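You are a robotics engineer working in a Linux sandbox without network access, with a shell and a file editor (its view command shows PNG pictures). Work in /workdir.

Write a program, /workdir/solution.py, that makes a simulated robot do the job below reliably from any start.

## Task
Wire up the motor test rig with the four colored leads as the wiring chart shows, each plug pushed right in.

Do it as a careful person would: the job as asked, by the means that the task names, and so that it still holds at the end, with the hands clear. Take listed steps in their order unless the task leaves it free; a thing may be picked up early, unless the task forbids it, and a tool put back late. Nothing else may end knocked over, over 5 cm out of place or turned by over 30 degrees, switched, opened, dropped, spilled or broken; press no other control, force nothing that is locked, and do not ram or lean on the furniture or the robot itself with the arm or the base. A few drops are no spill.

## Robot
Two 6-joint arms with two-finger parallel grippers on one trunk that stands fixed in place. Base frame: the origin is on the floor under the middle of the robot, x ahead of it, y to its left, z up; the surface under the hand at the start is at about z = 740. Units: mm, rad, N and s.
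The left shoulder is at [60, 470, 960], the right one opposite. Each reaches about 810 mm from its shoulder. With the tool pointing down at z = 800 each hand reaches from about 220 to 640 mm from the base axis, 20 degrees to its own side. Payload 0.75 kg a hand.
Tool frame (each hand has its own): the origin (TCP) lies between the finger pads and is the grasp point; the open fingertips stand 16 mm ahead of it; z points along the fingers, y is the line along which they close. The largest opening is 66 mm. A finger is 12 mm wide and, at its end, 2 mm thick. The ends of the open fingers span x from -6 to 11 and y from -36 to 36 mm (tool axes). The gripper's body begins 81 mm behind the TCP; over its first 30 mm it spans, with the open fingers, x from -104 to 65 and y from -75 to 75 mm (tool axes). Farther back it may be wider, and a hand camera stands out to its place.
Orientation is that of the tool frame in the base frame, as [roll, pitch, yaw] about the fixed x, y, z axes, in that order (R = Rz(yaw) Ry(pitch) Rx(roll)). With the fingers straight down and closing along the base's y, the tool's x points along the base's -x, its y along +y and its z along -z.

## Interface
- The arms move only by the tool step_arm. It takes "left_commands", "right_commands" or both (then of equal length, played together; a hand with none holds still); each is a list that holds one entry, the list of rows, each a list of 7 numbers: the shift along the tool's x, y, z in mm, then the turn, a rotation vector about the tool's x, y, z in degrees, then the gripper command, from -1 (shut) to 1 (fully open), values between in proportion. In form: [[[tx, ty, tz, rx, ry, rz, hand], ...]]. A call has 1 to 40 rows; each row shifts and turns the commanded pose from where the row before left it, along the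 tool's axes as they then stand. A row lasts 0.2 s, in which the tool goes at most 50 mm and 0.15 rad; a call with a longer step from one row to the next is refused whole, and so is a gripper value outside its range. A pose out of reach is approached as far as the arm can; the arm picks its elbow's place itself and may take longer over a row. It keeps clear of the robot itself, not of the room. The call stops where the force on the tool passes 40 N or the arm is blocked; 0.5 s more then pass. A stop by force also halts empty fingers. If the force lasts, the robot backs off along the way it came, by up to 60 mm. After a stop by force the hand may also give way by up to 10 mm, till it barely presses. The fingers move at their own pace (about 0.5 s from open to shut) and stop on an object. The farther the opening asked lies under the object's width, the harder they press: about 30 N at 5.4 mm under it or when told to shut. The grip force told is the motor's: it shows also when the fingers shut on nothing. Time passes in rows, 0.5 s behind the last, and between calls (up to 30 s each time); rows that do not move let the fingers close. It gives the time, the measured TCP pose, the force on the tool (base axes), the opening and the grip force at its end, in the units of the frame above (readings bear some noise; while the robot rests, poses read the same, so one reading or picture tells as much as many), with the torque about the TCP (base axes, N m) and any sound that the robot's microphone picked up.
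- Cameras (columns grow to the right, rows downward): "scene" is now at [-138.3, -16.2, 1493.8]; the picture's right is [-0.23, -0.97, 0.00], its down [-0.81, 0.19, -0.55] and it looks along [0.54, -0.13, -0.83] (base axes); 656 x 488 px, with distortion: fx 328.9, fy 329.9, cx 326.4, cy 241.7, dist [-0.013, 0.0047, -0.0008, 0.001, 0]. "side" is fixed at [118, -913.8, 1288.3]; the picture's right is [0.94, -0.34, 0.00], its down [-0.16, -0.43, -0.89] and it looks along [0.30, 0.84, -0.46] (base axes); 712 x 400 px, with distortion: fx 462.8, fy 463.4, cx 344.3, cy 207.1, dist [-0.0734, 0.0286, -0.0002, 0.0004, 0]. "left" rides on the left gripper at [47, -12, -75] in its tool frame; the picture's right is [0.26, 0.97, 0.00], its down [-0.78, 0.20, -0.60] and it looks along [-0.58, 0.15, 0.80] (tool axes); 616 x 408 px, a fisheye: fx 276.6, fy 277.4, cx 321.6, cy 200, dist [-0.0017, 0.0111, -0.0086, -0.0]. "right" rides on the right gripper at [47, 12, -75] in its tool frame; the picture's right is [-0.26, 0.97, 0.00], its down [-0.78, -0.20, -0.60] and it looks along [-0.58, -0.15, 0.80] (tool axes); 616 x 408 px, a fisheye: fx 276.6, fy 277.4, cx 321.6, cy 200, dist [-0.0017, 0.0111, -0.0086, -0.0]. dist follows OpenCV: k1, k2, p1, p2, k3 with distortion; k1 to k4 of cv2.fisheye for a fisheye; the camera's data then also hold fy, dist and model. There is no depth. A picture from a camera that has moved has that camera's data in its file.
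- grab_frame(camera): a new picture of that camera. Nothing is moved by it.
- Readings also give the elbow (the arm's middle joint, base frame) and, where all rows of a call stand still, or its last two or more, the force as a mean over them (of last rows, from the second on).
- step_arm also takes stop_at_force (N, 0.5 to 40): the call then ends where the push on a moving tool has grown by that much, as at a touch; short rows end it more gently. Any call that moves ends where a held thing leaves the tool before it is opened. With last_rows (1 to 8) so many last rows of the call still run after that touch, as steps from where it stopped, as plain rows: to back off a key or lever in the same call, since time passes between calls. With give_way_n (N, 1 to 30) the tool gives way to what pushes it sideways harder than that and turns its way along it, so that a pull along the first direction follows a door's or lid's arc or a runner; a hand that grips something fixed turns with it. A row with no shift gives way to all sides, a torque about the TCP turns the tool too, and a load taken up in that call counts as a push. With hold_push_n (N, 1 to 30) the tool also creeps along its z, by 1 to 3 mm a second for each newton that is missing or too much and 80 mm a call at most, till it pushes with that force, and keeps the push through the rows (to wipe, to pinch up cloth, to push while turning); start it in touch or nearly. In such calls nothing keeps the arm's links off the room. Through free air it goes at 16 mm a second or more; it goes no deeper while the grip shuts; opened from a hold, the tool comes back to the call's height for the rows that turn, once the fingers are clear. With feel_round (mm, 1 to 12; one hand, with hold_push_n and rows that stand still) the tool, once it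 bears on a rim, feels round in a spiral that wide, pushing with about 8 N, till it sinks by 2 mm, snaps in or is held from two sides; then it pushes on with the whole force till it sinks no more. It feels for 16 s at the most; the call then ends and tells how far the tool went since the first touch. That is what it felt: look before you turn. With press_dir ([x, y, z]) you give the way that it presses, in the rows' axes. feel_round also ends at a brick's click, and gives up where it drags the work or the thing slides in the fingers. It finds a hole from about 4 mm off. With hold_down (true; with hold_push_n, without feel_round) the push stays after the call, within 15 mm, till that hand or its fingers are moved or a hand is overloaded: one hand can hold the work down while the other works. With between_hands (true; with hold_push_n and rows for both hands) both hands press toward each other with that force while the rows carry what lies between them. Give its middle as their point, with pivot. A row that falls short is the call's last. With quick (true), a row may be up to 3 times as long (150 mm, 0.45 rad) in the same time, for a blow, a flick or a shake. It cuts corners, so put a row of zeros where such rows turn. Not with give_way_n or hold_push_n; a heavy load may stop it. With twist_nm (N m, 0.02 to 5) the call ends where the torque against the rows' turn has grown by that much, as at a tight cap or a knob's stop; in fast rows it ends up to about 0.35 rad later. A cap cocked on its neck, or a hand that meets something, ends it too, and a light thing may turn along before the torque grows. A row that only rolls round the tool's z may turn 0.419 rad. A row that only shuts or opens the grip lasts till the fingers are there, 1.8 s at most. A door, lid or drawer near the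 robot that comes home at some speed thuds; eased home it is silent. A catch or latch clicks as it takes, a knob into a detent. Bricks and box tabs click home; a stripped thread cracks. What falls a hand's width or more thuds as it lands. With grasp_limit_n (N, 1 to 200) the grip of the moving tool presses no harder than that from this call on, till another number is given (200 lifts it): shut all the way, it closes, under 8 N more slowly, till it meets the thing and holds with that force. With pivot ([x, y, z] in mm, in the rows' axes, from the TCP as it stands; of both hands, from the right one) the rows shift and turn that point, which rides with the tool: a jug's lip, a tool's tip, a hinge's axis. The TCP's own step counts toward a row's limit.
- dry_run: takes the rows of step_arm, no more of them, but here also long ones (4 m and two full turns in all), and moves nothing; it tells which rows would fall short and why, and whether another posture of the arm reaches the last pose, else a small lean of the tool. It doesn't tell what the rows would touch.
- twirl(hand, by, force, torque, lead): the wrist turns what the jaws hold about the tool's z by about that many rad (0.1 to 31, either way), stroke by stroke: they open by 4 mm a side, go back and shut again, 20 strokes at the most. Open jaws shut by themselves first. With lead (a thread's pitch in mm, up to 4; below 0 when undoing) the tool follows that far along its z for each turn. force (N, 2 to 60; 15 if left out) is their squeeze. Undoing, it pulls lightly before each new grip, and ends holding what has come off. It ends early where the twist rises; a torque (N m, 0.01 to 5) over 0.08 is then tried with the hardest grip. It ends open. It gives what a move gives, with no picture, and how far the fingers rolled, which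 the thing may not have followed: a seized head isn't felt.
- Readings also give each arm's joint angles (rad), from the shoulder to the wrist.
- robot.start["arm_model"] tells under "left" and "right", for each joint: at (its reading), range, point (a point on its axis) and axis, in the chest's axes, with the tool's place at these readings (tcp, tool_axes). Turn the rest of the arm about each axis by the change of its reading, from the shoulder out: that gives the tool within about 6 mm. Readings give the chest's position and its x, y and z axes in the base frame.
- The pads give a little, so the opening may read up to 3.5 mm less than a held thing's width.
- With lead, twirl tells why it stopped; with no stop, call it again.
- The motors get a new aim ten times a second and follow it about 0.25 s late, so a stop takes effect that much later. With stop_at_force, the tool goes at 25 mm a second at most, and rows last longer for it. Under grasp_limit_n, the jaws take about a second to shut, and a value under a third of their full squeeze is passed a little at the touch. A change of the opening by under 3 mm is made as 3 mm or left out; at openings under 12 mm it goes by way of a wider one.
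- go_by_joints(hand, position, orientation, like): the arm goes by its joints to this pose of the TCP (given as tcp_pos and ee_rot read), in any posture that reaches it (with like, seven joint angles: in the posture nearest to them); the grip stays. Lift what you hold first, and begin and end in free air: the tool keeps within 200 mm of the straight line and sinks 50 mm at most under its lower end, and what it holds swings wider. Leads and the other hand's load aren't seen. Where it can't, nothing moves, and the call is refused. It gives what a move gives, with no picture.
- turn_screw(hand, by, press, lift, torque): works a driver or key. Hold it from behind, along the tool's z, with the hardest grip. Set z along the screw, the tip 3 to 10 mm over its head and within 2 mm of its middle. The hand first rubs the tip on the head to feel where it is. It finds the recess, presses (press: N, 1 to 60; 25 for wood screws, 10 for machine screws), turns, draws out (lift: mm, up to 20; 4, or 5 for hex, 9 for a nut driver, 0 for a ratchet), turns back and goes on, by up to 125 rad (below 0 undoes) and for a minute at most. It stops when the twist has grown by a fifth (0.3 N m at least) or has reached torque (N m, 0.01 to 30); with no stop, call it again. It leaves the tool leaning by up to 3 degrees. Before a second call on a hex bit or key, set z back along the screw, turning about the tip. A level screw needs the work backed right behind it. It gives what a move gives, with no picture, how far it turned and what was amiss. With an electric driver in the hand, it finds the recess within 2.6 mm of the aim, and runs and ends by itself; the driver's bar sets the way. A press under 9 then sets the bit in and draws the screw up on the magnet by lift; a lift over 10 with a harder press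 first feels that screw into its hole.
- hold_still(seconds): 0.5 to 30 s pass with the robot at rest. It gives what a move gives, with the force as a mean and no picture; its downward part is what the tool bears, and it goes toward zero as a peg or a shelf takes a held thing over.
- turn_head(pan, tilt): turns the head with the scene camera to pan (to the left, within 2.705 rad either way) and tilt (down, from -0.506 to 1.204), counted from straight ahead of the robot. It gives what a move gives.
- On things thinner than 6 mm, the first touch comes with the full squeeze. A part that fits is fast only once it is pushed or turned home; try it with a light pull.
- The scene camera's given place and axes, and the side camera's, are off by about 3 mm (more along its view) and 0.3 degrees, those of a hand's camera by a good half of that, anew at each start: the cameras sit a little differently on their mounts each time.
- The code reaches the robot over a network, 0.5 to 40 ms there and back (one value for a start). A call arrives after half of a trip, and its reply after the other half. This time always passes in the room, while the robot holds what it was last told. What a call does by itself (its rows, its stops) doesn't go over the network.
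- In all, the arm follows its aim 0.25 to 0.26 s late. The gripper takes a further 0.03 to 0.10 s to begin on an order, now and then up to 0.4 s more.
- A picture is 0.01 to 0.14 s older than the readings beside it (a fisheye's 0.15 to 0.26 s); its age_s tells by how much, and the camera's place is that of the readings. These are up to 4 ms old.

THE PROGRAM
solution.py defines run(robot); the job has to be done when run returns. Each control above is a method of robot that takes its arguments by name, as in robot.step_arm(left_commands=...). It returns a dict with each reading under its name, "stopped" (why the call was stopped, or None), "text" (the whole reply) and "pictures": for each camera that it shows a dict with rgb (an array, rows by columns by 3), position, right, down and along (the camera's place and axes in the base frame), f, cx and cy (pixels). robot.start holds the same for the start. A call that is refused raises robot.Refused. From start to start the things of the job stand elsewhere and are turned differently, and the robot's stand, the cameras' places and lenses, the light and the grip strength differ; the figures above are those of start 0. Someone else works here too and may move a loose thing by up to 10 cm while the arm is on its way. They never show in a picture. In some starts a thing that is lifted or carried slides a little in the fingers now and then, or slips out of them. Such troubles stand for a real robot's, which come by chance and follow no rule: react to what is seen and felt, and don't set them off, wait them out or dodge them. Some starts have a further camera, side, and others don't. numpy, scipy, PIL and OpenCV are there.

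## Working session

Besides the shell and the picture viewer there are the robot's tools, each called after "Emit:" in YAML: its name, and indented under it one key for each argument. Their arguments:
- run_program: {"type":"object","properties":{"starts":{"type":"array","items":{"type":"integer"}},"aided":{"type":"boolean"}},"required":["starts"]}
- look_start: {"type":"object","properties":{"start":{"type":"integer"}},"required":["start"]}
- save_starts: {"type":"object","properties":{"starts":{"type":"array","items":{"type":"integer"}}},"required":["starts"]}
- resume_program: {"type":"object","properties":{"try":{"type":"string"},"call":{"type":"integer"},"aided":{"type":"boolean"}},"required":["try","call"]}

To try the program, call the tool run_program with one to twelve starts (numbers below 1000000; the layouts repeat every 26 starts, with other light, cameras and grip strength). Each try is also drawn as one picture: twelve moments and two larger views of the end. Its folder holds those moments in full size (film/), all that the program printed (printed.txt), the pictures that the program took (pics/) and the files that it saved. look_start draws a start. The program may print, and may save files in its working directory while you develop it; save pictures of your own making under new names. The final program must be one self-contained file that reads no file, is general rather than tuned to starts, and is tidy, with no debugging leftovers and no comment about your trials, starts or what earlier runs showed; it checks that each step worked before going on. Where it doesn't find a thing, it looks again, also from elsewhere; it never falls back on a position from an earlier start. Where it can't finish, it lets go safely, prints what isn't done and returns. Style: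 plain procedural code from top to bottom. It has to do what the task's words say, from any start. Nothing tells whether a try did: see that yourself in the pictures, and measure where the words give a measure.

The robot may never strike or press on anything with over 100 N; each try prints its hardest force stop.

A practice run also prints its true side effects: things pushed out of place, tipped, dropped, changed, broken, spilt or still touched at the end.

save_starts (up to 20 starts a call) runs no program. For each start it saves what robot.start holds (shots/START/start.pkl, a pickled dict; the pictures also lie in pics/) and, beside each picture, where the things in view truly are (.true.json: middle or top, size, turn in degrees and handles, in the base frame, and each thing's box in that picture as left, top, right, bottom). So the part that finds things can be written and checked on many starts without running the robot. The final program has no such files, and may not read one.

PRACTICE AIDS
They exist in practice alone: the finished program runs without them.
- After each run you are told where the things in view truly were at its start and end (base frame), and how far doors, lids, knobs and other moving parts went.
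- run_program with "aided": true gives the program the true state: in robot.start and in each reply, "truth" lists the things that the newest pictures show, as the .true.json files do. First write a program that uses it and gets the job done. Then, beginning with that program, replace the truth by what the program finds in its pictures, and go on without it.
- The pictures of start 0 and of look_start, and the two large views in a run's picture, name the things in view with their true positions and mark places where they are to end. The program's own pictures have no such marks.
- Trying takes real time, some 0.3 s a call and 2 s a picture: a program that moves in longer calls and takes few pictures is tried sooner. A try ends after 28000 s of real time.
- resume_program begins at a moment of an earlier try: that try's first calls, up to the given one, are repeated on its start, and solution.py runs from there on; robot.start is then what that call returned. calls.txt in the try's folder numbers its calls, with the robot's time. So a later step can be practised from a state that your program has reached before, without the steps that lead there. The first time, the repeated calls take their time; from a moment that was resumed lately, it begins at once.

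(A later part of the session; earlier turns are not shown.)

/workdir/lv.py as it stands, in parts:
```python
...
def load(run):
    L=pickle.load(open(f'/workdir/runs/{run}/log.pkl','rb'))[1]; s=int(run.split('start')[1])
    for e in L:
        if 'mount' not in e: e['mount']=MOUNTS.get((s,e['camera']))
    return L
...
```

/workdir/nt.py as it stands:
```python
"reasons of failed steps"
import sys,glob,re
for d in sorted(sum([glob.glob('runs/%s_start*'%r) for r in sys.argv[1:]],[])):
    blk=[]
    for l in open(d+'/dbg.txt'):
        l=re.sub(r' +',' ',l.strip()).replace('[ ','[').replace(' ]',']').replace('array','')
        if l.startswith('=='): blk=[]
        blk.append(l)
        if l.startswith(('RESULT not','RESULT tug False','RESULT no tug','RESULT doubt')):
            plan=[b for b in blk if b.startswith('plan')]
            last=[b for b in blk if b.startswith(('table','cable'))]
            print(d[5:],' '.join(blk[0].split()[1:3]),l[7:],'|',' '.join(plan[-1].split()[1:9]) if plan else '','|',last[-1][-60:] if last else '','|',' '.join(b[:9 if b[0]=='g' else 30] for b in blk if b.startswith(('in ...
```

View /workdir/v/a.png

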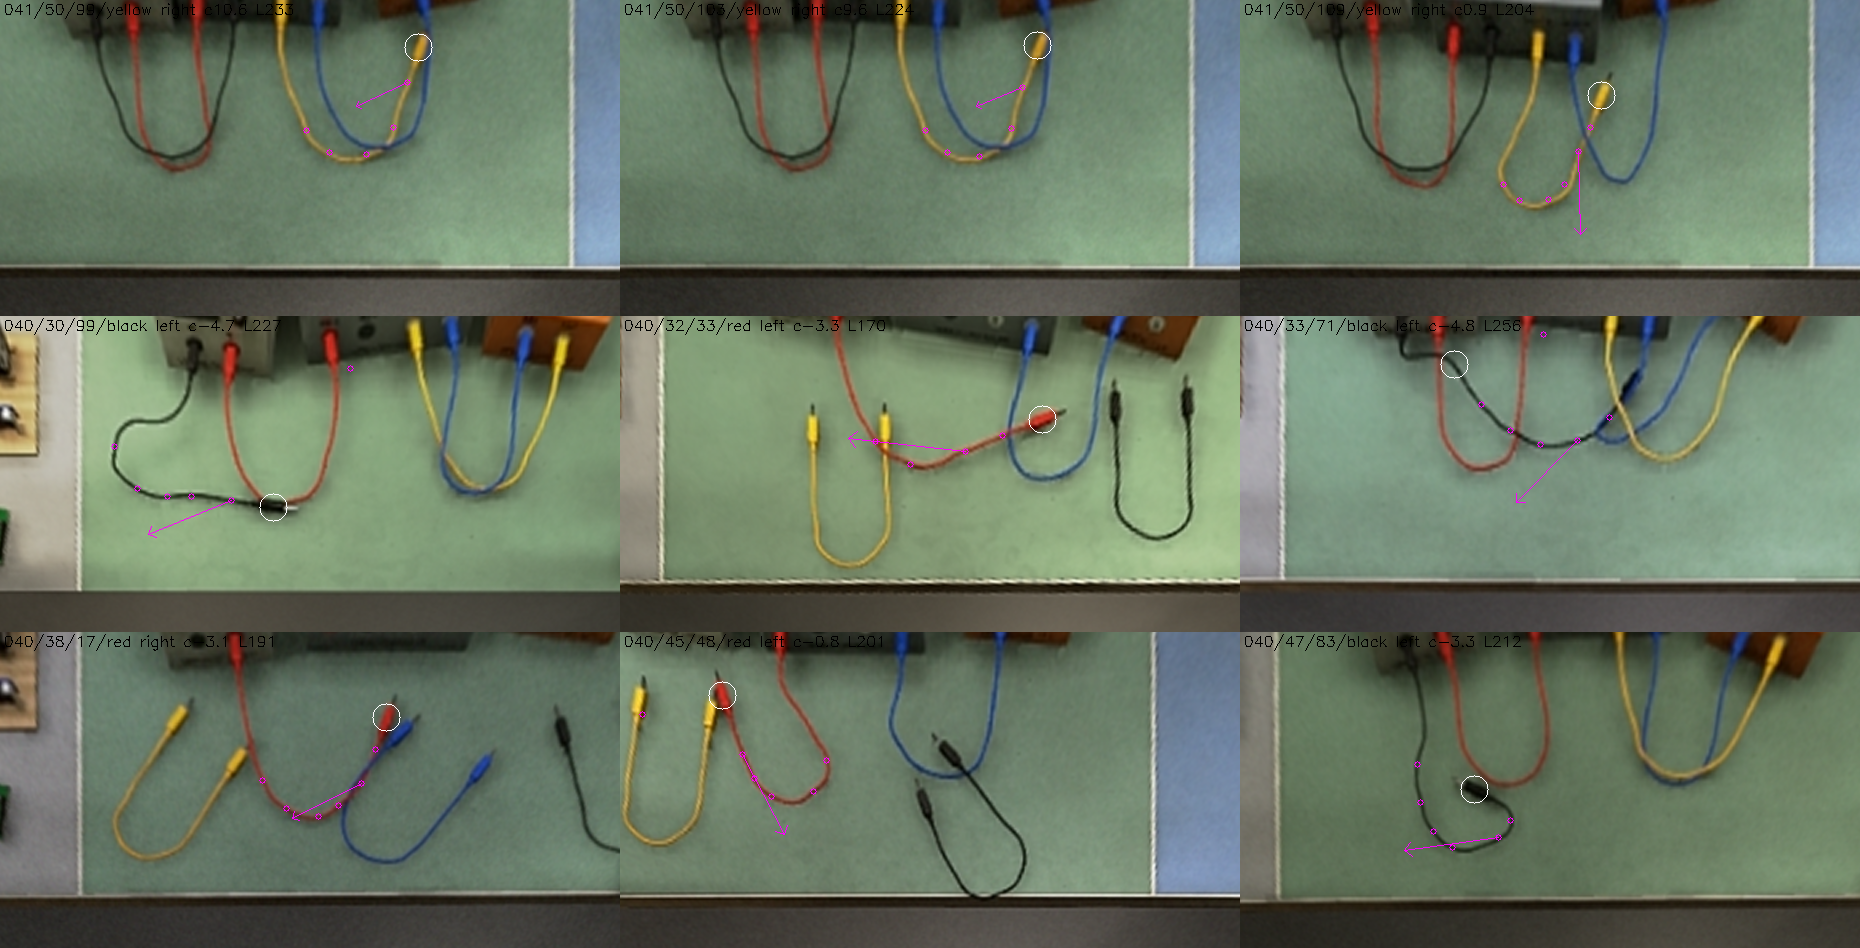

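Emit:
run_program:
  starts: [52,53,54,55,56,57,58,59,60,61,62,64]
  aided: true

```text
start 52: the program ran to its end; ended at 899 s after 664 calls; force stops 0; side effects: none; picture: runs/042_start52/film.png
truly, at the start (base frame, mm): red lead middle [295.0, -43.0, 744.0]; red plug middle [400.0, 11.0, 745.0], turned -85.0 degrees; red plug middle [407.0, -79.0, 745.0], turned -85.0 degrees; black lead middle [343.0, -412.0, 743.0]; black plug middle [441.0, -349.0, 745.0], turned -80.0 degrees; black plug middle [458.0, -437.0, 745.0], turned -80.0 degrees; yellow lead middle [312.0, 26.0, 743.0]; yellow plug middle [426.0, 53.0, 745.0], turned -99.0 degrees; yellow plug middle [412.0, -36.0, 745.0], turned -99.0 degrees; blue lead middle [359.0, -179.0, 743.0]; blue plug middle [459.0, -117.0, 745.0], turned -81.0 degrees; blue plug middle [473.0, -206.0, 745.0], turned -81.0 degrees; bench supply middle [590.0, 99.0, 796.0], turned -89.0 degrees; speed controller middle [584.0, -95.0, 789.0], turned -90.0 degrees; motor stand middle [630.0, -294.0, 806.0], turned -84.0 degrees; distance sensor middle [468.0, 375.0, 763.0], turned -90.0 degrees
truly, at the end (base frame, mm): red lead middle [408.0, 30.0, 761.0]; red plug middle [518.0, 77.0, 780.0], turned -89.0 degrees; red plug middle [508.0, -21.0, 780.0], turned -91.0 degrees; black lead middle [473.0, -2.0, 776.0]; black plug middle [509.0, -65.0, 780.0], turned -90.0 degrees; black plug middle [519.0, 121.0, 780.0], turned -89.0 degrees; yellow lead middle [443.0, -239.0, 765.0]; yellow plug middle [508.0, -121.0, 780.0], turned 78.0 degrees; yellow plug middle [558.0, -322.0, 780.0], turned -84.0 degrees; blue lead middle [430.0, -238.0, 760.0]; blue plug middle [508.0, -165.0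, 780.0], turned -90.0 degrees; blue plug middle [555.0, -278.0, 780.0], turned -84.0 degrees; rover controller middle [339.0, 403.0, 749.0], turned -98.0 degrees; gear motor middle [338.0, 498.0, 751.0], turned -175.0 degrees; distance sensor middle [468.0, 375.0, 763.0], turned -90.0 degrees; lithium cell middle [474.0, 432.0, 755.0], turned -90.0 degrees
All eight plugs are home.

start 53: the program ran to its end; ended at 1200 s after 876 calls; force stops 0; side effects: none; picture: runs/042_start53/film.png
truly, at the start (base frame, mm): red lead middle [283.0, -22.0, 743.0]; red plug middle [373.0, 52.0, 745.0], turned -73.0 degrees; red plug middle [399.0, -34.0, 745.0], turned -73.0 degrees; black lead middle [298.0, -318.0, 743.0]; black plug middle [406.0, -273.0, 745.0], turned -90.0 degrees; black plug middle [406.0, -363.0, 745.0], turned -90.0 degrees; yellow lead middle [287.0, 221.0, 743.0]; yellow plug middle [404.0, 234.0, 745.0], turned -106.0 degrees; yellow plug middle [379.0, 148.0, 745.0], turned -106.0 degrees; blue lead middle [262.0, -165.0, 743.0]; blue plug middle [379.0, -152.0, 745.0], turned -106.0 degrees; blue plug middle [354.0, -238.0, 745.0], turned -106.0 degrees; motor stand middle [555.0, -300.0, 806.0], turned -93.0 degrees; bench supply middle [520.0, 104.0, 796.0], turned -91.0 degrees; speed controller middle [534.0, -88.0, 789.0], turned -93.0 degrees; red thumb nut middle [434.0, -708.0, 837.0], turned -90.0 degrees
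truly, at the end (base frame, mm): red lead middle [359.0, 43.0, 764.0]; red plug middle [447.0, 84.0, 780.0], turned -91.0 degrees; red plug middle [481.0, -3.0, 780.0], turned -98.0 degrees; black lead middle [375.0, 39.0, 762.0]; black plug middle [476.0, -47.0, 780.0], turned 82.0 degrees; black plug middle [448.0, 128.0, 780.0], turned -91.0 degrees; yellow lead middle [386.0, -214.0, 763.0]; yellow plug middle [468.0, -102.0, 780.0], turned 106.0 degrees; yellow plug middle [480.0, -316.0, 780.0], turned -94.0 degrees; blue lead middle [369.0, -205.0, 782.0]; blue plug middle [462.0, -146.0, 780.0], turned -97.0 degrees; blue plug middle [484.0, -273.0, 780.0], turned -94.0 degrees; rover controller middle [289.0, 403.0, 749.0], turned -98.0 degrees; gear motor middle [288.0, 498.0, 751.0], turned -175.0 degrees; distance sensor middle [418.0, 375.0, 763.0], turned -90.0 degrees; lithium cell middle [424.0, 432.0, 755.0], turned -90.0 degrees
All eight plugs are home.

start 54: the program ran to its end; ended at 990 s after 737 calls; force stops 0; side effects: none; picture: runs/042_start54/film.png
truly, at the start (base frame, mm): red lead middle [267.0, 127.0, 743.0]; red plug middle [383.0, 112.0, 745.0], turned -120.0 degrees; red plug middle [338.0, 34.0, 745.0], turned -120.0 degrees; black lead middle [359.0, -347.0, 743.0]; black plug middle [430.0, -253.0, 745.0], turned -59.0 degrees; black plug middle [476.0, -331.0, 745.0], turned -59.0 degrees; yellow lead middle [304.0, 310.0, 743.0]; yellow plug middle [420.0, 297.0, 745.0], turned -119.0 degrees; yellow plug middle [377.0, 219.0, 745.0], turned -119.0 degrees; blue lead middle [314.0, -152.0, 743.0]; blue plug middle [401.0, -72.0, 745.0], turned -70.0 degrees; blue plug middle [431.0,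 -157.0, 745.0], turned -70.0 degrees; speed controller middle [532.0, -7.0, 789.0], turned -91.0 degrees; bench supply middle [569.0, 204.0, 796.0], turned -67.0 degrees; motor stand middle [568.0, -216.0, 806.0], turned -103.0 degrees; distance sensor middle [418.0, 475.0, 763.0], turned -90.0 degrees
truly, at the end (base frame, mm): red lead middle [386.0, 124.0, 760.0]; red plug middle [511.0, 157.0, 780.0], turned -67.0 degrees; red plug middle [458.0, 67.0, 780.0], turned -91.0 degrees; black lead middle [377.0, 111.0, 762.0]; black plug middle [494.0, 198.0, 780.0], turned -68.0 degrees; black plug middle [457.0, 23.0, 780.0], turned -92.0 degrees; yellow lead middle [376.0, -132.0, 767.0]; yellow plug middle [490.0, -222.0, 780.0], turned 77.0 degrees; yellow plug middle [455.0, -33.0, 780.0], turned 90.0 degrees; blue lead middle [374.0, -130.0, 760.0]; blue plug middle [454.0, -77.0, 780.0], turned -91.0 degrees; blue plug middle [499.0, -179.0, 780.0], turned -103.0 degrees; rover controller middle [289.0, 503.0, 749.0], turned -98.0 degrees; distance sensor middle [418.0, 475.0, 763.0], turned -90.0 degrees; red thumb nut middle [434.0, -608.0, 837.0], turned -90.0 degrees; lithium cell middle [424.0, 532.0, 755.0], turned -90.0 degrees
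truly, parts that move: motor pinion turns from 0 (shut) to 360 (open) degrees: 0 at the start, 0 to 0 on the way, 0 at the end
All eight plugs are home.

start 55: the program ran to its end; ended at 932 s after 705 calls; force stops 0; side effects: none; picture: runs/042_start55/film.png
truly, at the start (base frame, mm): red lead middle [324.0, 43.0, 744.0]; red plug middle [431.0, 90.0, 745.0], turned -89.0 degrees; red plug middle [433.0, 0.0, 745.0], turned -89.0 degrees; black lead middle [260.0, -199.0, 743.0]; black plug middle [376.0, -218.0, 745.0], turned -122.0 degrees; black plug middle [328.0, -295.0, 745.0], turned -122.0 degrees; yellow lead middle [316.0, 277.0, 743.0]; yellow plug middle [432.0, 259.0, 745.0], turned -122.0 degrees; yellow plug middle [385.0, 182.0, 745.0], turned -122.0 degrees; blue lead middle [309.0, 14.0, 743.0]; blue plug middle [422.0, 50.0, 745.0], turned -91.0 degrees; blue plug middle [412.0, -39.0, 745.0], turned -97.0 degrees; motor stand middle [544.0, -236.0, 806.0], turned -116.0 degrees; speed controller middle [563.0, 3.0, 789.0], turned -89.0 degrees; bench supply middle [569.0, 198.0, 796.0], turned -85.0 degrees
truly, at the end (base frame, mm): red lead middle [388.0, 124.0, 761.0]; red plug middle [500.0, 170.0, 780.0], turned -85.0 degrees; red plug middle [487.0, 75.0, 780.0], turned -90.0 degrees; black lead middle [392.0, 123.0, 765.0]; black plug middle [496.0, 214.0, 780.0], turned -85.0 degrees; black plug middle [487.0, 31.0, 780.0], turned -89.0 degrees; yellow lead middle [380.0, -110.0, 765.0]; yellow plug middle [467.0, -221.0, 780.0], turned 63.0 degrees; yellow plug middle [488.0, -25.0, 780.0], turned 91.0 degrees; blue lead middle [385.0, -110.0, 763.0]; blue plug middle [488.0, -69.0, 780.0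], turned -90.0 degrees; blue plug middle [486.0, -182.0, 780.0], turned -117.0 degrees; rover controller middle [289.0, 503.0, 749.0], turned -98.0 degrees; distance sensor middle [418.0, 475.0, 763.0], turned -90.0 degrees; red thumb nut middle [434.0, -608.0, 837.0], turned -90.0 degrees; lithium cell middle [424.0, 532.0, 755.0], turned -90.0 degrees
truly, parts that move: motor pinion turns from 0 (shut) to 360 (open) degrees: 0 at the start, 0 to 0 on the way, 0 at the end
All eight plugs are home.

start 56: the program ran to its end; ended at 152 s after 182 calls; force stops 0; side effects: none; picture: runs/042_start56/film.png
truly, at the start (base frame, mm): red lead middle [292.0, 38.0, 743.0]; red plug middle [408.0, 57.0, 745.0], turned -104.0 degrees; red plug middle [387.0, -30.0, 745.0], turned -104.0 degrees; black lead middle [300.0, -411.0, 743.0]; black plug middle [377.0, -323.0, 745.0], turned -64.0 degrees; black plug middle [417.0, -403.0, 745.0], turned -64.0 degrees; yellow lead middle [247.0, 101.0, 744.0]; yellow plug middle [323.0, 189.0, 745.0], turned -63.0 degrees; yellow plug middle [364.0, 110.0, 746.0], turned -65.0 degrees; blue lead middle [326.0, -231.0, 743.0]; blue plug middle [404.0, -144.0, 745.0], turned -64.0 degrees; blue plug middle [442.0, -225.0, 745.0], turned -64.0 degrees; bench supply middle [550.0, 105.0, 796.0], turned -97.0 degrees; motor stand middle [568.0, -289.0, 806.0], turned -100.0 degrees; speed controller middle [560.0, -88.0, 789.0], turned -88.0 degrees; distance sensor middle [418.0, 375.0, 763.0], turned -90.0 degrees
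truly, at the end (base frame, mm): red lead middle [292.0, 38.0, 743.0]; red plug middle [408.0, 57.0, 745.0], turned -104.0 degrees; red plug middle [387.0, -30.0, 745.0], turned -104.0 degrees; black lead middle [300.0, -411.0, 743.0]; black plug middle [377.0, -323.0, 745.0], turned -64.0 degrees; black plug middle [417.0, -403.0, 745.0], turned -64.0 degrees; yellow lead middle [247.0, 101.0, 744.0]; yellow plug middle [323.0, 189.0, 745.0], turned -63.0 degrees; yellow plug middle [364.0, 110.0, 746.0], turned -65.0 degrees; blue lead middle [326.0, -231.0, 743.0]; blue plug middle [404.0, -144.0, 745.0], turned -64.0 degrees; blue plug middle [442.0, -225.0, 745.0], turned -64.0 degrees; rover controller middle [289.0, 403.0, 749.0], turned -98.0 degrees; gear motor middle [288.0, 498.0, 751.0], turned -175.0 degrees; distance sensor middle [418.0, 375.0, 763.0], turned -90.0 degrees; lithium cell middle [424.0, 432.0, 755.0], turned -90.0 degrees
Not done: the rig or its chart was not found.

start 57: the program ran to its end; ended at 1043 s after 789 calls; force stops 0; side effects: none; picture: runs/042_start57/film.png
truly, at the start (base frame, mm): red lead middle [250.0, 49.0, 743.0]; red plug middle [356.0, 100.0, 745.0], turned -87.0 degrees; red plug middle [361.0, 10.0, 745.0], turned -87.0 degrees; black lead middle [267.0, -264.0, 743.0]; black plug middle [335.0, -169.0, 745.0], turned -59.0 degrees; black plug middle [383.0, -245.0, 745.0], turned -58.0 degrees; yellow lead middle [257.0, 212.0, 743.0]; yellow plug middle [357.0, 274.0, 745.0], turned -81.0 degrees; yellow plug middle [371.0, 185.0, 745.0], turned -81.0 degrees; blue lead middle [295.0, -176.0, 744.0]; blue plug middle [379.0, -94.0, 745.0], turned -68.0 degrees; blue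 plug middle [412.0, -178.0, 745.0], turned -68.0 degrees; bench supply middle [530.0, 197.0, 796.0], turned -95.0 degrees; speed controller middle [525.0, -15.0, 789.0], turned -97.0 degrees; motor stand middle [557.0, -219.0, 806.0], turned -104.0 degrees; distance sensor middle [418.0, 475.0, 763.0], turned -90.0 degrees
truly, at the end (base frame, mm): red lead middle [354.0, 132.0, 762.0]; red plug middle [458.0, 184.0, 780.0], turned -96.0 degrees; red plug middle [457.0, 64.0, 780.0], turned -97.0 degrees; black lead middle [363.0, 136.0, 769.0]; black plug middle [452.0, 21.0, 780.0], turned 83.0 degrees; black plug middle [463.0, 228.0, 780.0], turned 84.0 degrees; yellow lead middle [378.0, -142.0, 780.0]; yellow plug middle [480.0, -238.0, 780.0], turned 64.0 degrees; yellow plug middle [446.0, -35.0, 780.0], turned 163.0 degrees; blue lead middle [362.0, -137.0, 760.0]; blue plug middle [441.0, -79.0, 780.0], turned -97.0 degrees; blue plug middle [487.0, -194.0, 780.0], turned -98.0 degrees; rover controller middle [289.0, 503.0, 749.0], turned -98.0 degrees; distance sensor middle [418.0, 475.0, 763.0], turned -90.0 degrees; lithium cell middle [424.0, 532.0, 755.0], turned -90.0 degrees; gear motor middle [288.0, 598.0, 751.0], turned -175.0 degrees
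truly, parts that move: motor pinion turns from 0 (shut) to 360 (open) degrees: 0 at the start, 0 to 0 on the way, 0 at the end
All eight plugs are home.

start 58: the program ran to its end; ended at 944 s after 717 calls; force stops 0; side effects: none; picture: runs/042_start58/film.png
truly, at the start (base frame, mm): red lead middle [347.0, -87.0, 744.0]; red plug middle [448.0, -34.0, 745.0], turned -85.0 degrees; red plug middle [461.0, -123.0, 745.0], turned -87.0 degrees; black lead middle [348.0, -281.0, 743.0]; black plug middle [455.0, -231.0, 745.0], turned -87.0 degrees; black plug middle [459.0, -321.0, 745.0], turned -87.0 degrees; yellow lead middle [316.0, 99.0, 743.0]; yellow plug middle [423.0, 145.0, 745.0], turned -89.0 degrees; yellow plug middle [425.0, 55.0, 745.0], turned -89.0 degrees; blue lead middle [338.0, -133.0, 743.0]; blue plug middle [444.0, -85.0, 745.0], turned -87.0 degrees; blue plug middle [448.0, -174.0, 745.0], turned -88.0 degrees; bench supply middle [618.0, 136.0, 796.0], turned -88.0 degrees; speed controller middle [597.0, -64.0, 789.0], turned -101.0 degrees; distance sensor middle [468.0, 425.0, 763.0], turned -90.0 degrees
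truly, at the end (base frame, mm): red lead middle [439.0, 75.0, 761.0]; red plug middle [548.0, 113.0, 780.0], turned -88.0 degrees; red plug middle [541.0, 17.0, 780.0], turned -99.0 degrees; black lead middle [440.0, 73.0, 767.0]; black plug middle [534.0, -26.0, 780.0], turned 80.0 degrees; black plug middle [547.0, 157.0, 780.0], turned 92.0 degrees; yellow lead middle [423.0, -151.0, 779.0]; yellow plug middle [511.0, -267.0, 780.0], turned -111.0 degrees; yellow plug middle [525.0, -82.0, 780.0], turned 81.0 degrees; blue lead middle [422.0, -152.0, 761.0]; blue plug middle [518.0, -125.0, 780.0], turned -99.0 degrees; blue plug middle [527.0, -225.0, 780.0], turned -111.0 degrees; rover controller middle [339.0, 453.0, 749.0], turned -98.0 degrees; gear motor middle [338.0, 548.0, 751.0], turned -175.0 degrees; distance sensor middle [468.0, 425.0, 763.0], turned -90.0 degrees; lithium cell middle [474.0, 482.0, 755.0], turned -90.0 degrees
truly, parts that move: motor pinion turns from 0 (shut) to 360 (open) degrees: 0 at the start, 0 to 0 on the way, 0 at the end
All eight plugs are home.

start 59: the program ran to its end; ended at 958 s after 719 calls; force stops 0; side effects: none; picture: runs/042_start59/film.png
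truly, at the start (base frame, mm): red lead middle [325.0, -36.0, 743.0]; red plug middle [409.0, 46.0, 745.0], turned -68.0 degrees; red plug middle [442.0, -38.0, 745.0], turned -68.0 degrees; black lead middle [359.0, -257.0, 744.0]; black plug middle [474.0, -284.0, 745.0], turned -125.0 degrees; black plug middle [421.0, -357.0, 745.0], turned -126.0 degrees; yellow lead middle [361.0, 251.0, 743.0]; yellow plug middle [478.0, 266.0, 745.0], turned -105.0 degrees; yellow plug middle [455.0, 179.0, 745.0], turned -105.0 degrees; blue lead middle [367.0, -181.0, 743.0]; blue plug middle [479.0, -144.0, 745.0], turned -94.0 degrees; blue plug middle [470.0, -233.0, 746.0], turned -95.0 degrees; bench supply middle [597.0, 157.0, 796.0], turned -89.0 degrees; speed controller middle [606.0, -52.0, 789.0], turned -98.0 degrees; motor stand middle [614.0, -275.0, 806.0], turned -123.0 degrees
truly, at the end (base frame, mm): red lead middle [433.0, 67.0, 765.0]; red plug middle [526.0, 137.0, 780.0], turned -90.0 degrees; red plug middle [540.0, 28.0, 780.0], turned -97.0 degrees; black lead middle [442.0, 76.0, 764.0]; black plug middle [526.0, 181.0, 780.0], turned -118.0 degrees; black plug middle [534.0, -16.0, 780.0], turned -98.0 degrees; yellow lead middle [437.0, -148.0, 760.0]; yellow plug middle [528.0, -72.0, 780.0], turned -97.0 degrees; yellow plug middle [537.0, -255.0, 780.0], turned -122.0 degrees; blue lead middle [452.0, -119.0, 760.0]; blue plug middle [521.0, -115.0, 780.0], turned -97.0 degrees; blue plug middle [560.0, -217.0, 780.0], turned -123.0 degrees; rover controller middle [339.0, 453.0, 749.0], turned -98.0 degrees; gear motor middle [338.0, 548.0, 751.0], turned -175.0 degrees; distance sensor middle [468.0, 425.0, 763.0], turned -90.0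 degrees; lithium cell middle [474.0, 482.0, 755.0], turned -90.0 degrees
All eight plugs are home.

start 60: the program ran to its end; ended at 1027 s after 742 calls; force stops 0; side effects: none; picture: runs/042_start60/film.png
truly, at the start (base frame, mm): red lead middle [295.0, 116.0, 743.0]; red plug middle [403.0, 162.0, 745.0], turned -90.0 degrees; red plug middle [403.0, 72.0, 745.0], turned -90.0 degrees; black lead middle [245.0, -268.0, 743.0]; black plug middle [340.0, -199.0, 745.0], turned -76.0 degrees; black plug middle [361.0, -287.0, 745.0], turned -76.0 degrees; yellow lead middle [270.0, 314.0, 743.0]; yellow plug middle [387.0, 307.0, 745.0], turned -116.0 degrees; yellow plug middle [348.0, 226.0, 745.0], turned -116.0 degrees; blue lead middle [314.0, 7.0, 743.0]; blue plug middle [431.0, 0.0, 745.0], turned -116.0 degrees; blue plug middle [392.0, -81.0, 745.0], turned -116.0 degrees; motor stand middle [518.0, -183.0, 806.0], turned -89.0 degrees; bench supply middle [549.0, 206.0, 796.0], turned -87.0 degrees; speed controller middle [548.0, 13.0, 789.0], turned -89.0 degrees
truly, at the end (base frame, mm): red lead middle [371.0, 130.0, 761.0]; red plug middle [479.0, 181.0, 780.0], turned -87.0 degrees; red plug middle [474.0, 84.0, 780.0], turned -89.0 degrees; black lead middle [377.0, 132.0, 765.0]; black plug middle [475.0, 225.0, 780.0], turned -87.0 degrees; black plug middle [476.0, 40.0, 780.0], turned -88.0 degrees; yellow lead middle [364.0, -107.0, 765.0]; yellow plug middle [477.0, -16.0, 780.0], turned -88.0 degrees; yellow plug middle [450.0, -200.0, 780.0], turned -93.0 degrees; blue lead middle [362.0, -99.0, 764.0]; blue plug middle [477.0, -60.0, 780.0], turned -89.0 degrees; blue plug middle [452.0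, -157.0, 780.0], turned -93.0 degrees; rover controller middle [289.0, 503.0, 749.0], turned -98.0 degrees; distance sensor middle [418.0, 475.0, 763.0], turned -90.0 degrees; lithium cell middle [424.0, 532.0, 755.0], turned -90.0 degrees; gear motor middle [288.0, 598.0, 751.0], turned -175.0 degrees
truly, parts that move: motor pinion turns from 0 (shut) to 360 (open) degrees: 0 at the start, 0 to 0 on the way, 0 at the end
All eight plugs are home.

start 61: the program ran to its end; ended at 1130 s after 839 calls; force stops 0; side effects: none; picture: runs/042_start61/film.png
truly, at the start (base frame, mm): red lead middle [248.0, 163.0, 743.0]; red plug middle [365.0, 148.0, 745.0], turned -120.0 degrees; red plug middle [320.0, 70.0, 745.0], turned -120.0 degrees; black lead middle [244.0, -226.0, 743.0]; black plug middle [340.0, -159.0, 745.0], turned -78.0 degrees; black plug middle [359.0, -247.0, 745.0], turned -78.0 degrees; yellow lead middle [241.0, 303.0, 743.0]; yellow plug middle [358.0, 296.0, 745.0], turned -116.0 degrees; yellow plug middle [319.0, 215.0, 745.0], turned -116.0 degrees; blue lead middle [253.0, -16.0, 743.0]; blue plug middle [370.0, -30.0, 745.0], turned -120.0 degrees; blue plug middle [325.0, -108.0, 745.0], turned -120.0 degrees; bench supply middle [515.0, 250.0, 796.0], turned -97.0 degrees; speed controller middle [514.0, 52.0, 789.0], turned -93.0 degrees; motor stand middle [516.0, -170.0, 806.0], turned -104.0 degrees
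truly, at the end (base frame, mm): red lead middle [350.0, 139.0, 764.0]; red plug middle [441.0, 234.0, 780.0], turned -96.0 degrees; red plug middle [435.0, 120.0, 780.0], turned -90.0 degrees; black lead middle [345.0, 185.0, 771.0]; black plug middle [435.0, 76.0, 780.0], turned 91.0 degrees; black plug middle [447.0, 278.0, 780.0], turned 84.0 degrees; yellow lead middle [339.0, -72.0, 773.0]; yellow plug middle [437.0, -180.0, 780.0], turned 139.0 degrees; yellow plug middle [436.0, 20.0, 780.0], turned 91.0 degrees; blue lead middle [374.0, -125.0, 797.0]; blue plug middle [436.0, -24.0, 780.0], turned -90.0 degrees; blue plug middle [446.0, -137.0, 780.0], turned -101.0 degrees; red thumb nut middle [384.0, -558.0, 837.0], turned -90.0 degrees; distance sensor middle [368.0, 525.0, 763.0], turned -90.0 degrees; rover controller middle [239.0, 553.0, 749.0], turned -98.0 degrees; motor pinion middle [384.0, -588.0, 781.0], turned to 0.0 degrees (shut 0.0, open 360.0)
truly, parts that move: motor pinion turns from 0 (shut) to 360 (open) degrees: 0 at the start, 0 to 0 on the way, 0 at the end
All eight plugs are home.

start 62: the program ran to its end; ended at 876 s after 674 calls; force stops 0; side effects: none; picture: runs/042_start62/film.png
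truly, at the start (base frame, mm): red lead middle [263.0, 84.0, 743.0]; red plug middle [359.0, 153.0, 745.0], turned -77.0 degrees; red plug middle [379.0, 65.0, 745.0], turned -77.0 degrees; black lead middle [340.0, -237.0, 743.0]; black plug middle [448.0, -191.0, 745.0], turned -89.0 degrees; black plug middle [449.0, -281.0, 745.0], turned -89.0 degrees; yellow lead middle [276.0, 278.0, 743.0]; yellow plug middle [392.0, 293.0, 745.0], turned -105.0 degrees; yellow plug middle [369.0, 206.0, 745.0], turned -105.0 degrees; blue lead middle [275.0, -94.0, 743.0]; blue plug middle [356.0, -9.0, 745.0], turned -66.0 degrees; blue plug middle [392.0, -91.0, 745.0], turned -66.0 degrees; bench supply middle [544.0, 238.0, 796.0], turned -90.0 degrees; motor stand middle [576.0, -158.0, 806.0], turned -92.0 degrees; speed controller middle [555.0, 38.0, 789.0], turned -91.0 degrees; distance sensor middle [418.0, 525.0, 763.0], turned -90.0 degrees
truly, at the end (base frame, mm): red lead middle [371.0, 161.0, 762.0]; red plug middle [472.0, 217.0, 780.0], turned -90.0 degrees; red plug middle [480.0, 111.0, 780.0], turned -91.0 degrees; black lead middle [378.0, 165.0, 766.0]; black plug middle [472.0, 261.0, 780.0], turned -90.0 degrees; black plug middle [479.0, 67.0, 780.0], turned -91.0 degrees; yellow lead middle [391.0, -87.0, 765.0]; yellow plug middle [499.0, -179.0, 780.0], turned 88.0 degrees; yellow plug middle [479.0, 11.0, 780.0], turned 89.0 degrees; blue lead middle [383.0, -85.0, 760.0]; blue plug middle [477.0, -33.0, 780.0], turned -91.0 degrees; blue plug middle [499.0, -135.0, 780.0], turned -91.0 degrees; red thumb nut middle [434.0, -558.0, 837.0], turned -90.0 degrees; distance sensor middle [418.0, 525.0, 763.0], turned -90.0 degrees; rover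 controller middle [289.0, 553.0, 749.0], turned -98.0 degrees; motor pinion middle [434.0, -588.0, 781.0], turned to 0.0 degrees (shut 0.0, open 360.0)
truly, parts that move: motor pinion turns from 0 (shut) to 360 (open) degrees: 0 at the start, 0 to 0 on the way, 0 at the end
All eight plugs are home.

start 64: the program ran to its end; ended at 1580 s after 1131 calls; force stops 0; side effects: none; picture: runs/042_start64/film.png
truly, at the start (base frame, mm): red lead middle [332.0, -51.0, 744.0]; red plug middle [439.0, 7.0, 745.0], turned -81.0 degrees; red plug middle [441.0, -88.0, 745.0], turned -85.0 degrees; black lead middle [343.0, -387.0, 743.0]; black plug middle [435.0, -314.0, 745.0], turned -74.0 degrees; black plug middle [460.0, -400.0, 745.0], turned -74.0 degrees; yellow lead middle [337.0, 186.0, 743.0]; yellow plug middle [451.0, 160.0, 745.0], turned -125.0 degrees; yellow plug middle [399.0, 87.0, 745.0], turned -125.0 degrees; blue lead middle [309.0, -129.0, 744.0]; blue plug middle [426.0, -131.0, 746.0], turned -112.0 degrees; blue plug middle [389.0, -215.0, 745.0], turned -116.0 degrees; bench supply middle [577.0, 114.0, 796.0], turned -85.0 degrees; speed controller middle [599.0, -98.0, 789.0], turned -90.0 degrees; distance sensor middle [468.0, 375.0, 763.0], turned -90.0 degrees; rover controller middle [339.0, 403.0, 749.0], turned -98.0 degrees
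truly, at the end (base frame, mm): red lead middle [409.0, 42.0, 751.0]; red plug middle [507.0, 88.0, 780.0], turned -86.0 degrees; red plug middle [364.0, 73.0, 745.0], turned 76.0 degrees; black lead middle [418.0, 24.0, 763.0]; black plug middle [503.0, 132.0, 780.0], turned -85.0 degrees; black plug middle [523.0, -72.0, 780.0], turned -89.0 degrees; yellow lead middle [469.0, -263.0, 762.0]; yellow plug middle [524.0, -128.0, 780.0], turned -89.0 degrees; yellow plug middle [568.0, -373.0, 780.0], turned -80.0 degrees; blue lead middle [448.0, -273.0, 764.0]; blue plug middle [524.0, -172.0, 780.0], turned -85.0 degrees; blue plug middle [561.0, -330.0, 780.0], turned -80.0 degrees; rover controller middle [339.0, 403.0, 749.0], turned -98.0 degrees; gear motor middle [338.0, 498.0, 751.0], turned -175.0 degrees; distance sensor middle [468.0, 375.0, 763.0], turned -90.0 degrees; lithium cell middle [474.0, 432.0, 755.0], turned -90.0 degrees
truly, parts that move: motor pinion turns from 0 (shut) to 360 (open) degrees: 0 at the start, 0 to 0 on the way, 0 at the end
Not done: controller IN+
```

```bash
cd /workdir; cp -r src src_042; head -12 runs/042_start56/dbg.txt | cut -c1-200; python nt.py 042 | cut -c1-75,140-215; for s in 64 57 61 53; do echo "--- $s"; grep -E '^(RESULT|==| box|   hold|   square)' runs/042_start$s/dbg.txt | cut -c1-70 | awk '{printf "%s | ", $0} END {print ""}' | sed -e 's/\[(array([^|]*//g' -e 's/RESULT //g' -e 's/  */ /g'; done; python - <<'E'
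import sys; sys.argv=['x']
from lv import *
L=load('042_start56'); cv2.imwrite('v/a.png',np.hstack([cv2.resize(L[i]['picture']['rgb'][:330,120:540,::-1],None,fx=2,fy=2,interpolation=cv2.INTER_CUBIC) for i in (0,1)]))
E
```

```text
mount left [ 49.4 -13.9 -77. ] 0.93
mount right [ 47.1  12.1 -74.9] 0.97
 box supply [486.7 110.7 740. ] -6 0.9
 box controller [491.1 -92.5 740. ] 3 0.93
 box motor [ 499.2 -280.2  740. ] -9 0.96
Not done: the rig or its chart was not found.
042_start53 red 142 not in True | left [374. -86. 745.5] -70 tilt 0.45 Fals | grip 13.9 off aim [-4.1 3.4 -5.2]
042_start57 black 382 not taken | right [322. -178. 745.5] 30 tilt 0.12 Fal] | in the way 27
042_start57 black 396 not taken | right [322. -178. 745.5] 30 tilt 0.12 Fal] | in the way 25
042_start57 yellow 703 not in True | right [318. -46. 745.5] -50 tilt 0.45 24'] | grip 10.1 strained
042_start59 black 736 tug False | left [446. -16. 745.5] -80 tilt 0.4 False| grip 1.3 
042_start60 blue 204 doubt M1 | right [384. -76. 745.5] -30 tilt 0.45 False| grip 9.9 
042_start61 yellow 431 not taken | left [316. 216. 745.5] -20 tilt 0.12 Fal] | in the way 41
042_start61 yellow 527 not taken | right [356. 4. 745.5] 20 tilt 0.45 False| in the way 27
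042_start61 yellow 647 not taken | right [366. -10. 745.5] -10 tilt 0.45 Fa'] | in the way 49
042_start61 yellow 662 not taken | right [366. -10. 745.5] -10 tilt 0.45 Fa'] | in the way 47
042_start62 yellow 393 not taken | left [366. 212. 745.5] -10 tilt 0.25 Fal] | in the way 70
042_start64 red 87 not taken | right [442. -92. 745.5] -20 tilt 0.25 False  in the way 117
042_start64 red 104 not taken | right [442. -92. 745.5] -20 tilt 0.25 False| in the way 110
042_start64 red 157 not taken | left [388. -8. 745.5] -30 tilt 0.55 False |in the way 91
042_start64 red 174 not taken | left [388. -8. 745.5] -30 tilt 0.55 False |in the way 85
042_start64 red 225 not taken | left [344. 46. 745.5] -50 tilt 0.45 False |in the way 89
042_start64 red 242 not taken | left [344. 46. 745.5] -50 tilt 0.45 False |in the way 90
042_start64 red 291 not taken | left [353.1 114.9 745.5] -63 tilt 0.25 Fals | in the way 115
042_start64 yellow 350 not in True | right [308. -64. 745.5] -70 tilt 0.35 17'] | grip 10.1
042_start64 red 1473 not taken | right [370. -12. 745.5] 160 tilt 0 False |in the way 14 grip 3.6 
042_start64 red 1509 not taken | left [362. 76. 745.5] 170 tilt 0.25 False  in the way 112
042_start64 red 1532 not taken | left [362. 76. 745.5] 170 tilt 0.25 False  in the way 104
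042_start64 red 1555 tug False | left [358. 10. 745.5] -60 tilt 0.25 False  grip 0.0 
--- 64
 box supply [510.1 114. 740. ] 5 0.98 | box controller [526.9 -92.3 740. ] 0 0.94 | box motor [ 541.7 -303.1 740. ] -8 0.99 | == red 6 | in + | == red 87 | not taken | == red 104 | not taken | == red 122 | tug True | == red 157 | not taken | == red 174 | not taken | == red 192 | tug True | == red 225 | not taken | == red 242 | not taken | == red 258 | tug True | == red 291 | not taken | == yellow 310 | relay | == yellow 350 | not in True | box motor [ 551.2 -336. 740. ] 6 0.92 | == yellow 563 | in M2 | == yellow 787 | in OUT A | == black 873 | relay | == black 922 | in - | == black 1006 | hold 1.5 69 [ 2. -0.1 1.9] [ 0.5 -0.5 25.8] 0.55 | in IN- | box controller [528.3 -94.3 740. ] 1 0.9 | == blue 1146 | relay | == blue 1182 | in M1 | box motor [ 569.9 -341.9 740. ] 10 0.85 | == blue 1361 | square 0.33 10.1 [ 0.2 -0.5 -1.4] [ 0.3 -1. 4.7] | hold 3.7 43 [ 0.2 -0.6 5. ] [ 1.6 -3.7 26.5] 0.9 | in OUT B | == red 1473 | not taken | == red 1509 | not taken | == red 1532 | not taken | == red 1555 | tug False | 
--- 57
 box supply [472.2 202.6 740. ] -5 0.93 | box controller [461.1 -8. 740. ] -7 0.95 | box motor [ 493.2 -204.7 740. ] -14 1.0 | == red 6 | in + | == red 92 | hold 1.7 63 [1.9 0.5 0.4] [ 5.8 2.5 24.9] 0.75 | in IN+ | == blue 195 | hold 1.5 67 [ 1.3 -1.2 5. ] [ 1.5 -1. 26.2] 0.55 | in OUT B | == blue 299 | in M1 | == black 382 | not taken | == black 396 | not taken | == black 410 | relay | == black 454 | in - | == black 551 | hold 3.3 46 [1.2 0.4 0.3] [ 6.4 3.8 24. ] 0.55 | in IN- | == yellow 661 | relay | == yellow 703 | not in True | == yellow 829 | in M2 | == yellow 907 | hold 3.1 64 [ 0.5 -2.3 5.9] [-0.5 0.1 23.8] 0.9 | in OUT A | == final 1008 | 
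--- 61
 box supply [456.6 256. 740. ] -6 0.99 | box controller [449.8 54.5 740. ] -3 0.93 | box motor [ 454. -153.6 740. ] -13 1.0 | == blue 6 | hold 1.1 75 [ 1.2 -1.2 2.5] [ 4.2 -2.1 25.5] 0.55 | in OUT B | == blue 113 | in M1 | box motor [ 453.9 -153.6 740. ] -13 0.97 | == red 191 | relay | == red 232 | in + | == red 320 | hold 2.0 65 [ 1.4 0.6 -1.8] [-0.9 -2.5 26.1] 0.75 | in IN+ | == yellow 431 | not taken | == yellow 445 | relay | == yellow 488 | relay | box controller [448.6 48.3 740. ] 1 0.88 | == yellow 527 | not taken | == yellow 544 | hold 1.6 63 [ 0.6 -0.4 2.2] [ 2.9 -0.4 27.3] 0.55 | in OUT A | == yellow 647 | not taken | == yellow 662 | not taken | == yellow 678 | tug True | == yellow 718 | relay | == yellow 760 | in M2 | box motor [ 454.2 -159.2 740. ] -11 0.9 | == black 849 | relay | == black 900 | in - | == black 981 | hold 2.0 62 [ 1.3 0.3 -1.6] [-1.7 -1.6 25.9] 0.75 | in IN- | == final 1097 | 
--- 53
 box supply [465.2 107.8 740. ] -1 0.91 | box controller [473.8 -83.1 740. ] -4 0.96 | box motor [ 494. -295.8 740. ] -3 0.95 | == red 6 | relay | == red 57 | in + | == red 142 | square 0.33 9.9 [ 0.2 -0.1 1.3] [-1.4 1.3 5.7] | hold 1.1 64 [-0.1 1. 1.1] [ 3.9 2. 26.8] 0.3 | hold 1.6 66 [1. 0. 6.8] [ 3.6 0.9 25.3] 0.75 | not in True | box controller [485. -69.3 740. ] -10 0.94 | == red 417 | hold 1.3 66 [0.9 0.7 6.9] [ 1.1 1.1 24.1] 0.75 | in IN+ | == blue 525 | hold 3.7 50 [-0. -1.4 5.4] [ 1. -0.2 23.2] 0.55 | in OUT B | == blue 623 | in M1 | == black 703 | relay | == black 752 | in - | == black 831 | hold 1.8 67 [1.3 0.6 6.9] [ 0.2 0.2 23.8] 0.75 | in IN- | == yellow 947 | relay | == yellow 988 | in M2 | == yellow 1080 | in OUT A | == final 1168 | 
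```

View /workdir/v/a.png

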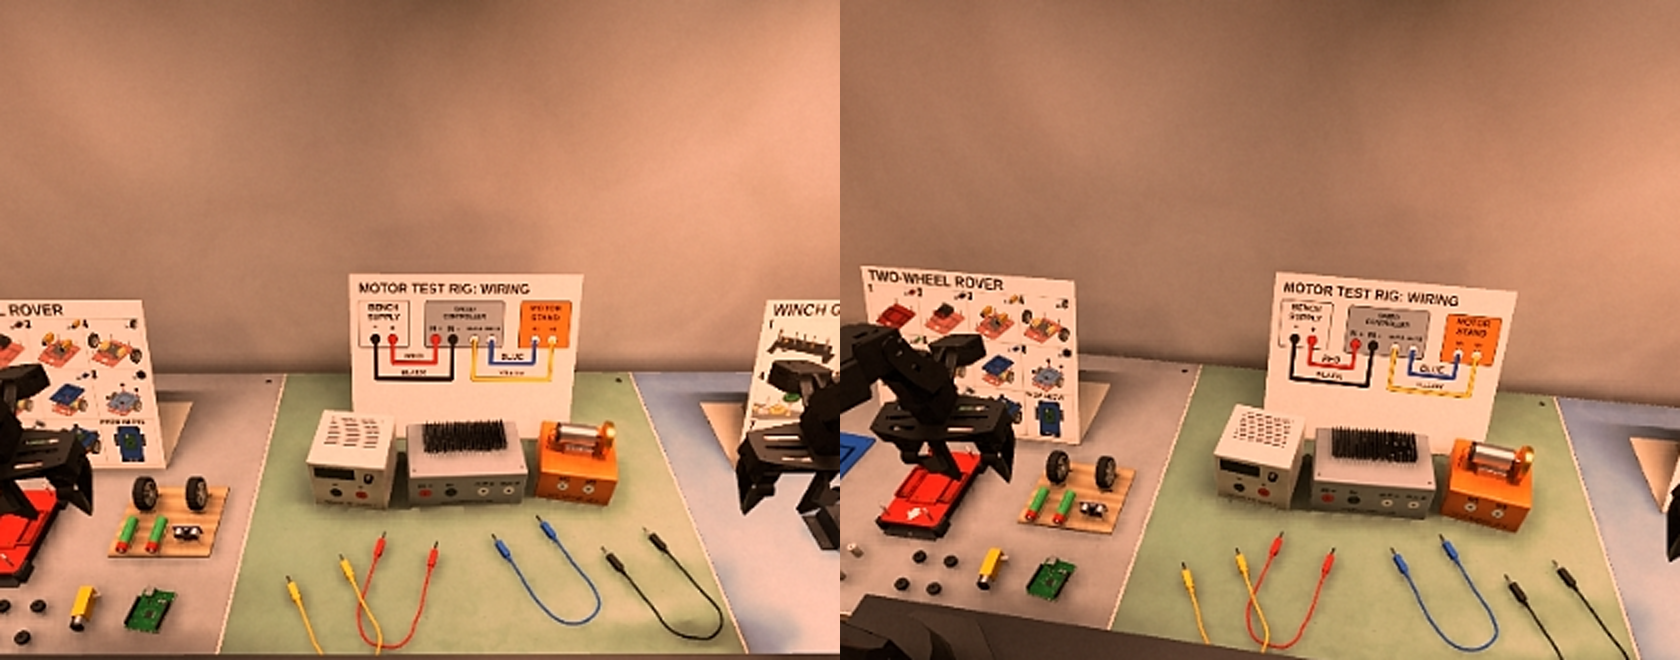

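Emit:
save_starts:
  starts: [56,100,101,102,103,104,105,106,107,108,109,110,111,112,113,114,115,116,117,118]

```text
shots/56: start.pkl, pics/000_scene.true.json, pics/000_right.true.json, pics/000_left.true.json, pics/000_side.true.json
shots/100: start.pkl, pics/000_scene.true.json, pics/000_right.true.json, pics/000_left.true.json, pics/000_side.true.json
shots/101: start.pkl, pics/000_scene.true.json, pics/000_right.true.json, pics/000_left.true.json, pics/000_side.true.json
shots/102: start.pkl, pics/000_scene.true.json, pics/000_right.true.json, pics/000_left.true.json, pics/000_side.true.json
shots/103: start.pkl, pics/000_scene.true.json, pics/000_right.true.json, pics/000_left.true.json, pics/000_side.true.json
shots/104: start.pkl, pics/000_scene.true.json, pics/000_right.true.json, pics/000_left.true.json, pics/000_side.true.json
shots/105: start.pkl, pics/000_scene.true.json, pics/000_right.true.json, pics/000_left.true.json, pics/000_side.true.json
shots/106: start.pkl, pics/000_scene.true.json, pics/000_right.true.json, pics/000_left.true.json, pics/000_side.true.json
shots/107: start.pkl, pics/000_scene.true.json, pics/000_right.true.json, pics/000_left.true.json, pics/000_side.true.json
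shots/108: start.pkl, pics/000_scene.true.json, pics/000_right.true.json, pics/000_left.true.json, pics/000_side.true.json
shots/109: start.pkl, pics/000_scene.true.json, pics/000_right.true.json, pics/000_left.true.json, pics/000_side.true.json
shots/110: start.pkl, pics/000_scene.true.json, pics/000_right.true.json, pics/000_left.true.json, pics/000_side.true.json
shots/111: start.pkl, pics/000_scene.true.json, pics/000_right.true.json, pics/000_left.true.json, pics/000_side.true.json
shots/112: start.pkl, pics/000_scene.true.json, pics/000_right.true.json, pics/000_left.true.json, pics/000_side.true.json
shots/113: start.pkl, pics/000_scene.true.json, pics/000_right.true.json, pics/000_left.true.json, pics/000_side.true.json
shots/114: start.pkl, pics/000_scene.true.json, pics/000_right.true.json, pics/000_left.true.json, pics/000_side.true.json
shots/115: start.pkl, pics/000_scene.true.json, pics/000_right.true.json, pics/000_left.true.json, pics/000_side.true.json
shots/116: start.pkl, pics/000_scene.true.json, pics/000_right.true.json, pics/000_left.true.json, pics/000_side.true.json
shots/117: start.pkl, pics/000_scene.true.json, pics/000_right.true.json, pics/000_left.true.json, pics/000_side.true.json
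shots/118: start.pkl, pics/000_scene.true.json, pics/000_right.true.json, pics/000_left.true.json, pics/000_side.true.json
```

```bash
cd /workdir && ls shots | wc -l; ls shots/100 shots/100/pics; cat lv.py | head -40
```

```text
46
shots/100:
pics
start.pkl

shots/100/pics:
000_left.json
000_left.png
000_left.true.json
000_right.json
000_right.png
000_right.true.json
000_scene.json
000_scene.png
000_scene.true.json
000_side.json
000_side.png
000_side.true.json
"log viewer: python lv.py RUN idx,idx.. [zoom]  (re-runs the vision of each logged look and draws it)"
import sys,glob,builtins
exec(''.join(open('/workdir/src/'+f).read() for f in('a_base.py','b_arm.py','c_see.py','d_job.py')))
from mont import mont
MOUNTS=pickle.load(open('/workdir/mounts.pkl','rb'))
def load(run):
    L=pickle.load(open(f'/workdir/runs/{run}/log.pkl','rb'))[1]; s=int(run.split('start')[1])
    for e in L:
        if 'mount' not in e: e['mount']=MOUNTS.get((s,e['camera']))
    return L
def view_of(e): return make_view(SimpleNamespace(reply=e['reply'],arms={e['camera']:SimpleNamespace(camera=e['mount'])}),e['camera'],e['picture'])
def redo(e):
    v=view_of(e); t=e['tag']; o=None
    if t[0] in('hover','near'): o=plug_on_table(v,t[1],t[2],50 if t[0]=='hover' else 20)
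    if t[0]=='held': o=plug_in_hand(v,t[1],t[2])
    if t[0]=='box': o=box_from_hand(v,t[1][0],*t[2],[])
    if t[0] in('socket','home'): h=plug_in_hand(v,t[1],t[5]); tcp,T=v['tool']; o=h,socket_from_hand(v,t[2],t[3],t[4],(tcp+T@h[0][0],T@h[0][1]),t[6] if len(t)>6 else 6)
    if t[0]=='again': o=socket_from_hand(v,t[2],t[3],t[4],t[5],8)
    if t[0]=='check':
        p,Q,s=box_from_hand(v,t[2][0],*t[3],[t[2]]); o=gap_at_socket(v,t[1],p+Q@socket_offset(t[2]),Q)
    return v,o
def draw(v,k,crop=None,dots=True):
    g=min(2.2,190/np.percentile(v['image'],85)); im=cv2.resize(np.clip(v['image']*g,0,255).astype(np.uint8),None,fx=k,fy=k,interpolation=cv2.INTER_CUBIC)
    if dots:
      for c in cv2.findContours((v['clear']>.5).astype(np.uint8),cv2.RETR_LIST,cv2.CHAIN_APPROX_SIMPLE)[0]: cv2.polylines(im,[((c+.5)*k).astype(np.int32)],True,(0,200,255),1)
      for d in v.get('dbg',[]):
        for u,w,r in zip(d['u'],d['w0'],d['r']): cv2.circle(im,(int(round((u[0]+.5)*k-.5)),int(round((u[1]+.5)*k-.5))),1 if k>=2 else 0,(0,255,0) if w>.3 and abs(r)<1 else (255,0,255),-1)
    if crop: im=im[int(crop[1]*k):int(crop[3]*k),int(crop[0]*k):int(crop[2]*k)]
    return np.ascontiguousarray(im)
if __name__=='__main__':
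    L=load(sys.argv[1])
    if len(sys.argv)==2: print(' '.join(f"{i}:{e['tag'][0]}" for i,e in enumerate(L))); sys.exit()
    mode=sys.argv[3] if len(sys.argv)>3 else 'f'; ims=[]
    for i in eval('list(np.r_['+sys.argv[2]+'])'):
        e=L[i]; v,o=redo(e); x=305 if e['camera']=='left' else 325
        if mode[0]=='f': im=draw(v,1,None,mode[-1]!='n')
        elif mode[0]=='s': im=draw(v,2,(130,190,530,400),mode[-1]!='n')
        elif mode[0]=='m': im=draw(v,2,(200,20,440,260),mode[-1]!='n')
        else: im=draw(v,3,(x-50,70,x+50,240),mode[-1]!='n')
        sh=' %.2f %.2f'%(o[0][1],o[1][2]) if e['tag'][0] in('socket','home') else ' %.2f'%o[-1] if e['tag'][0] in('held','box','check') else ''
```

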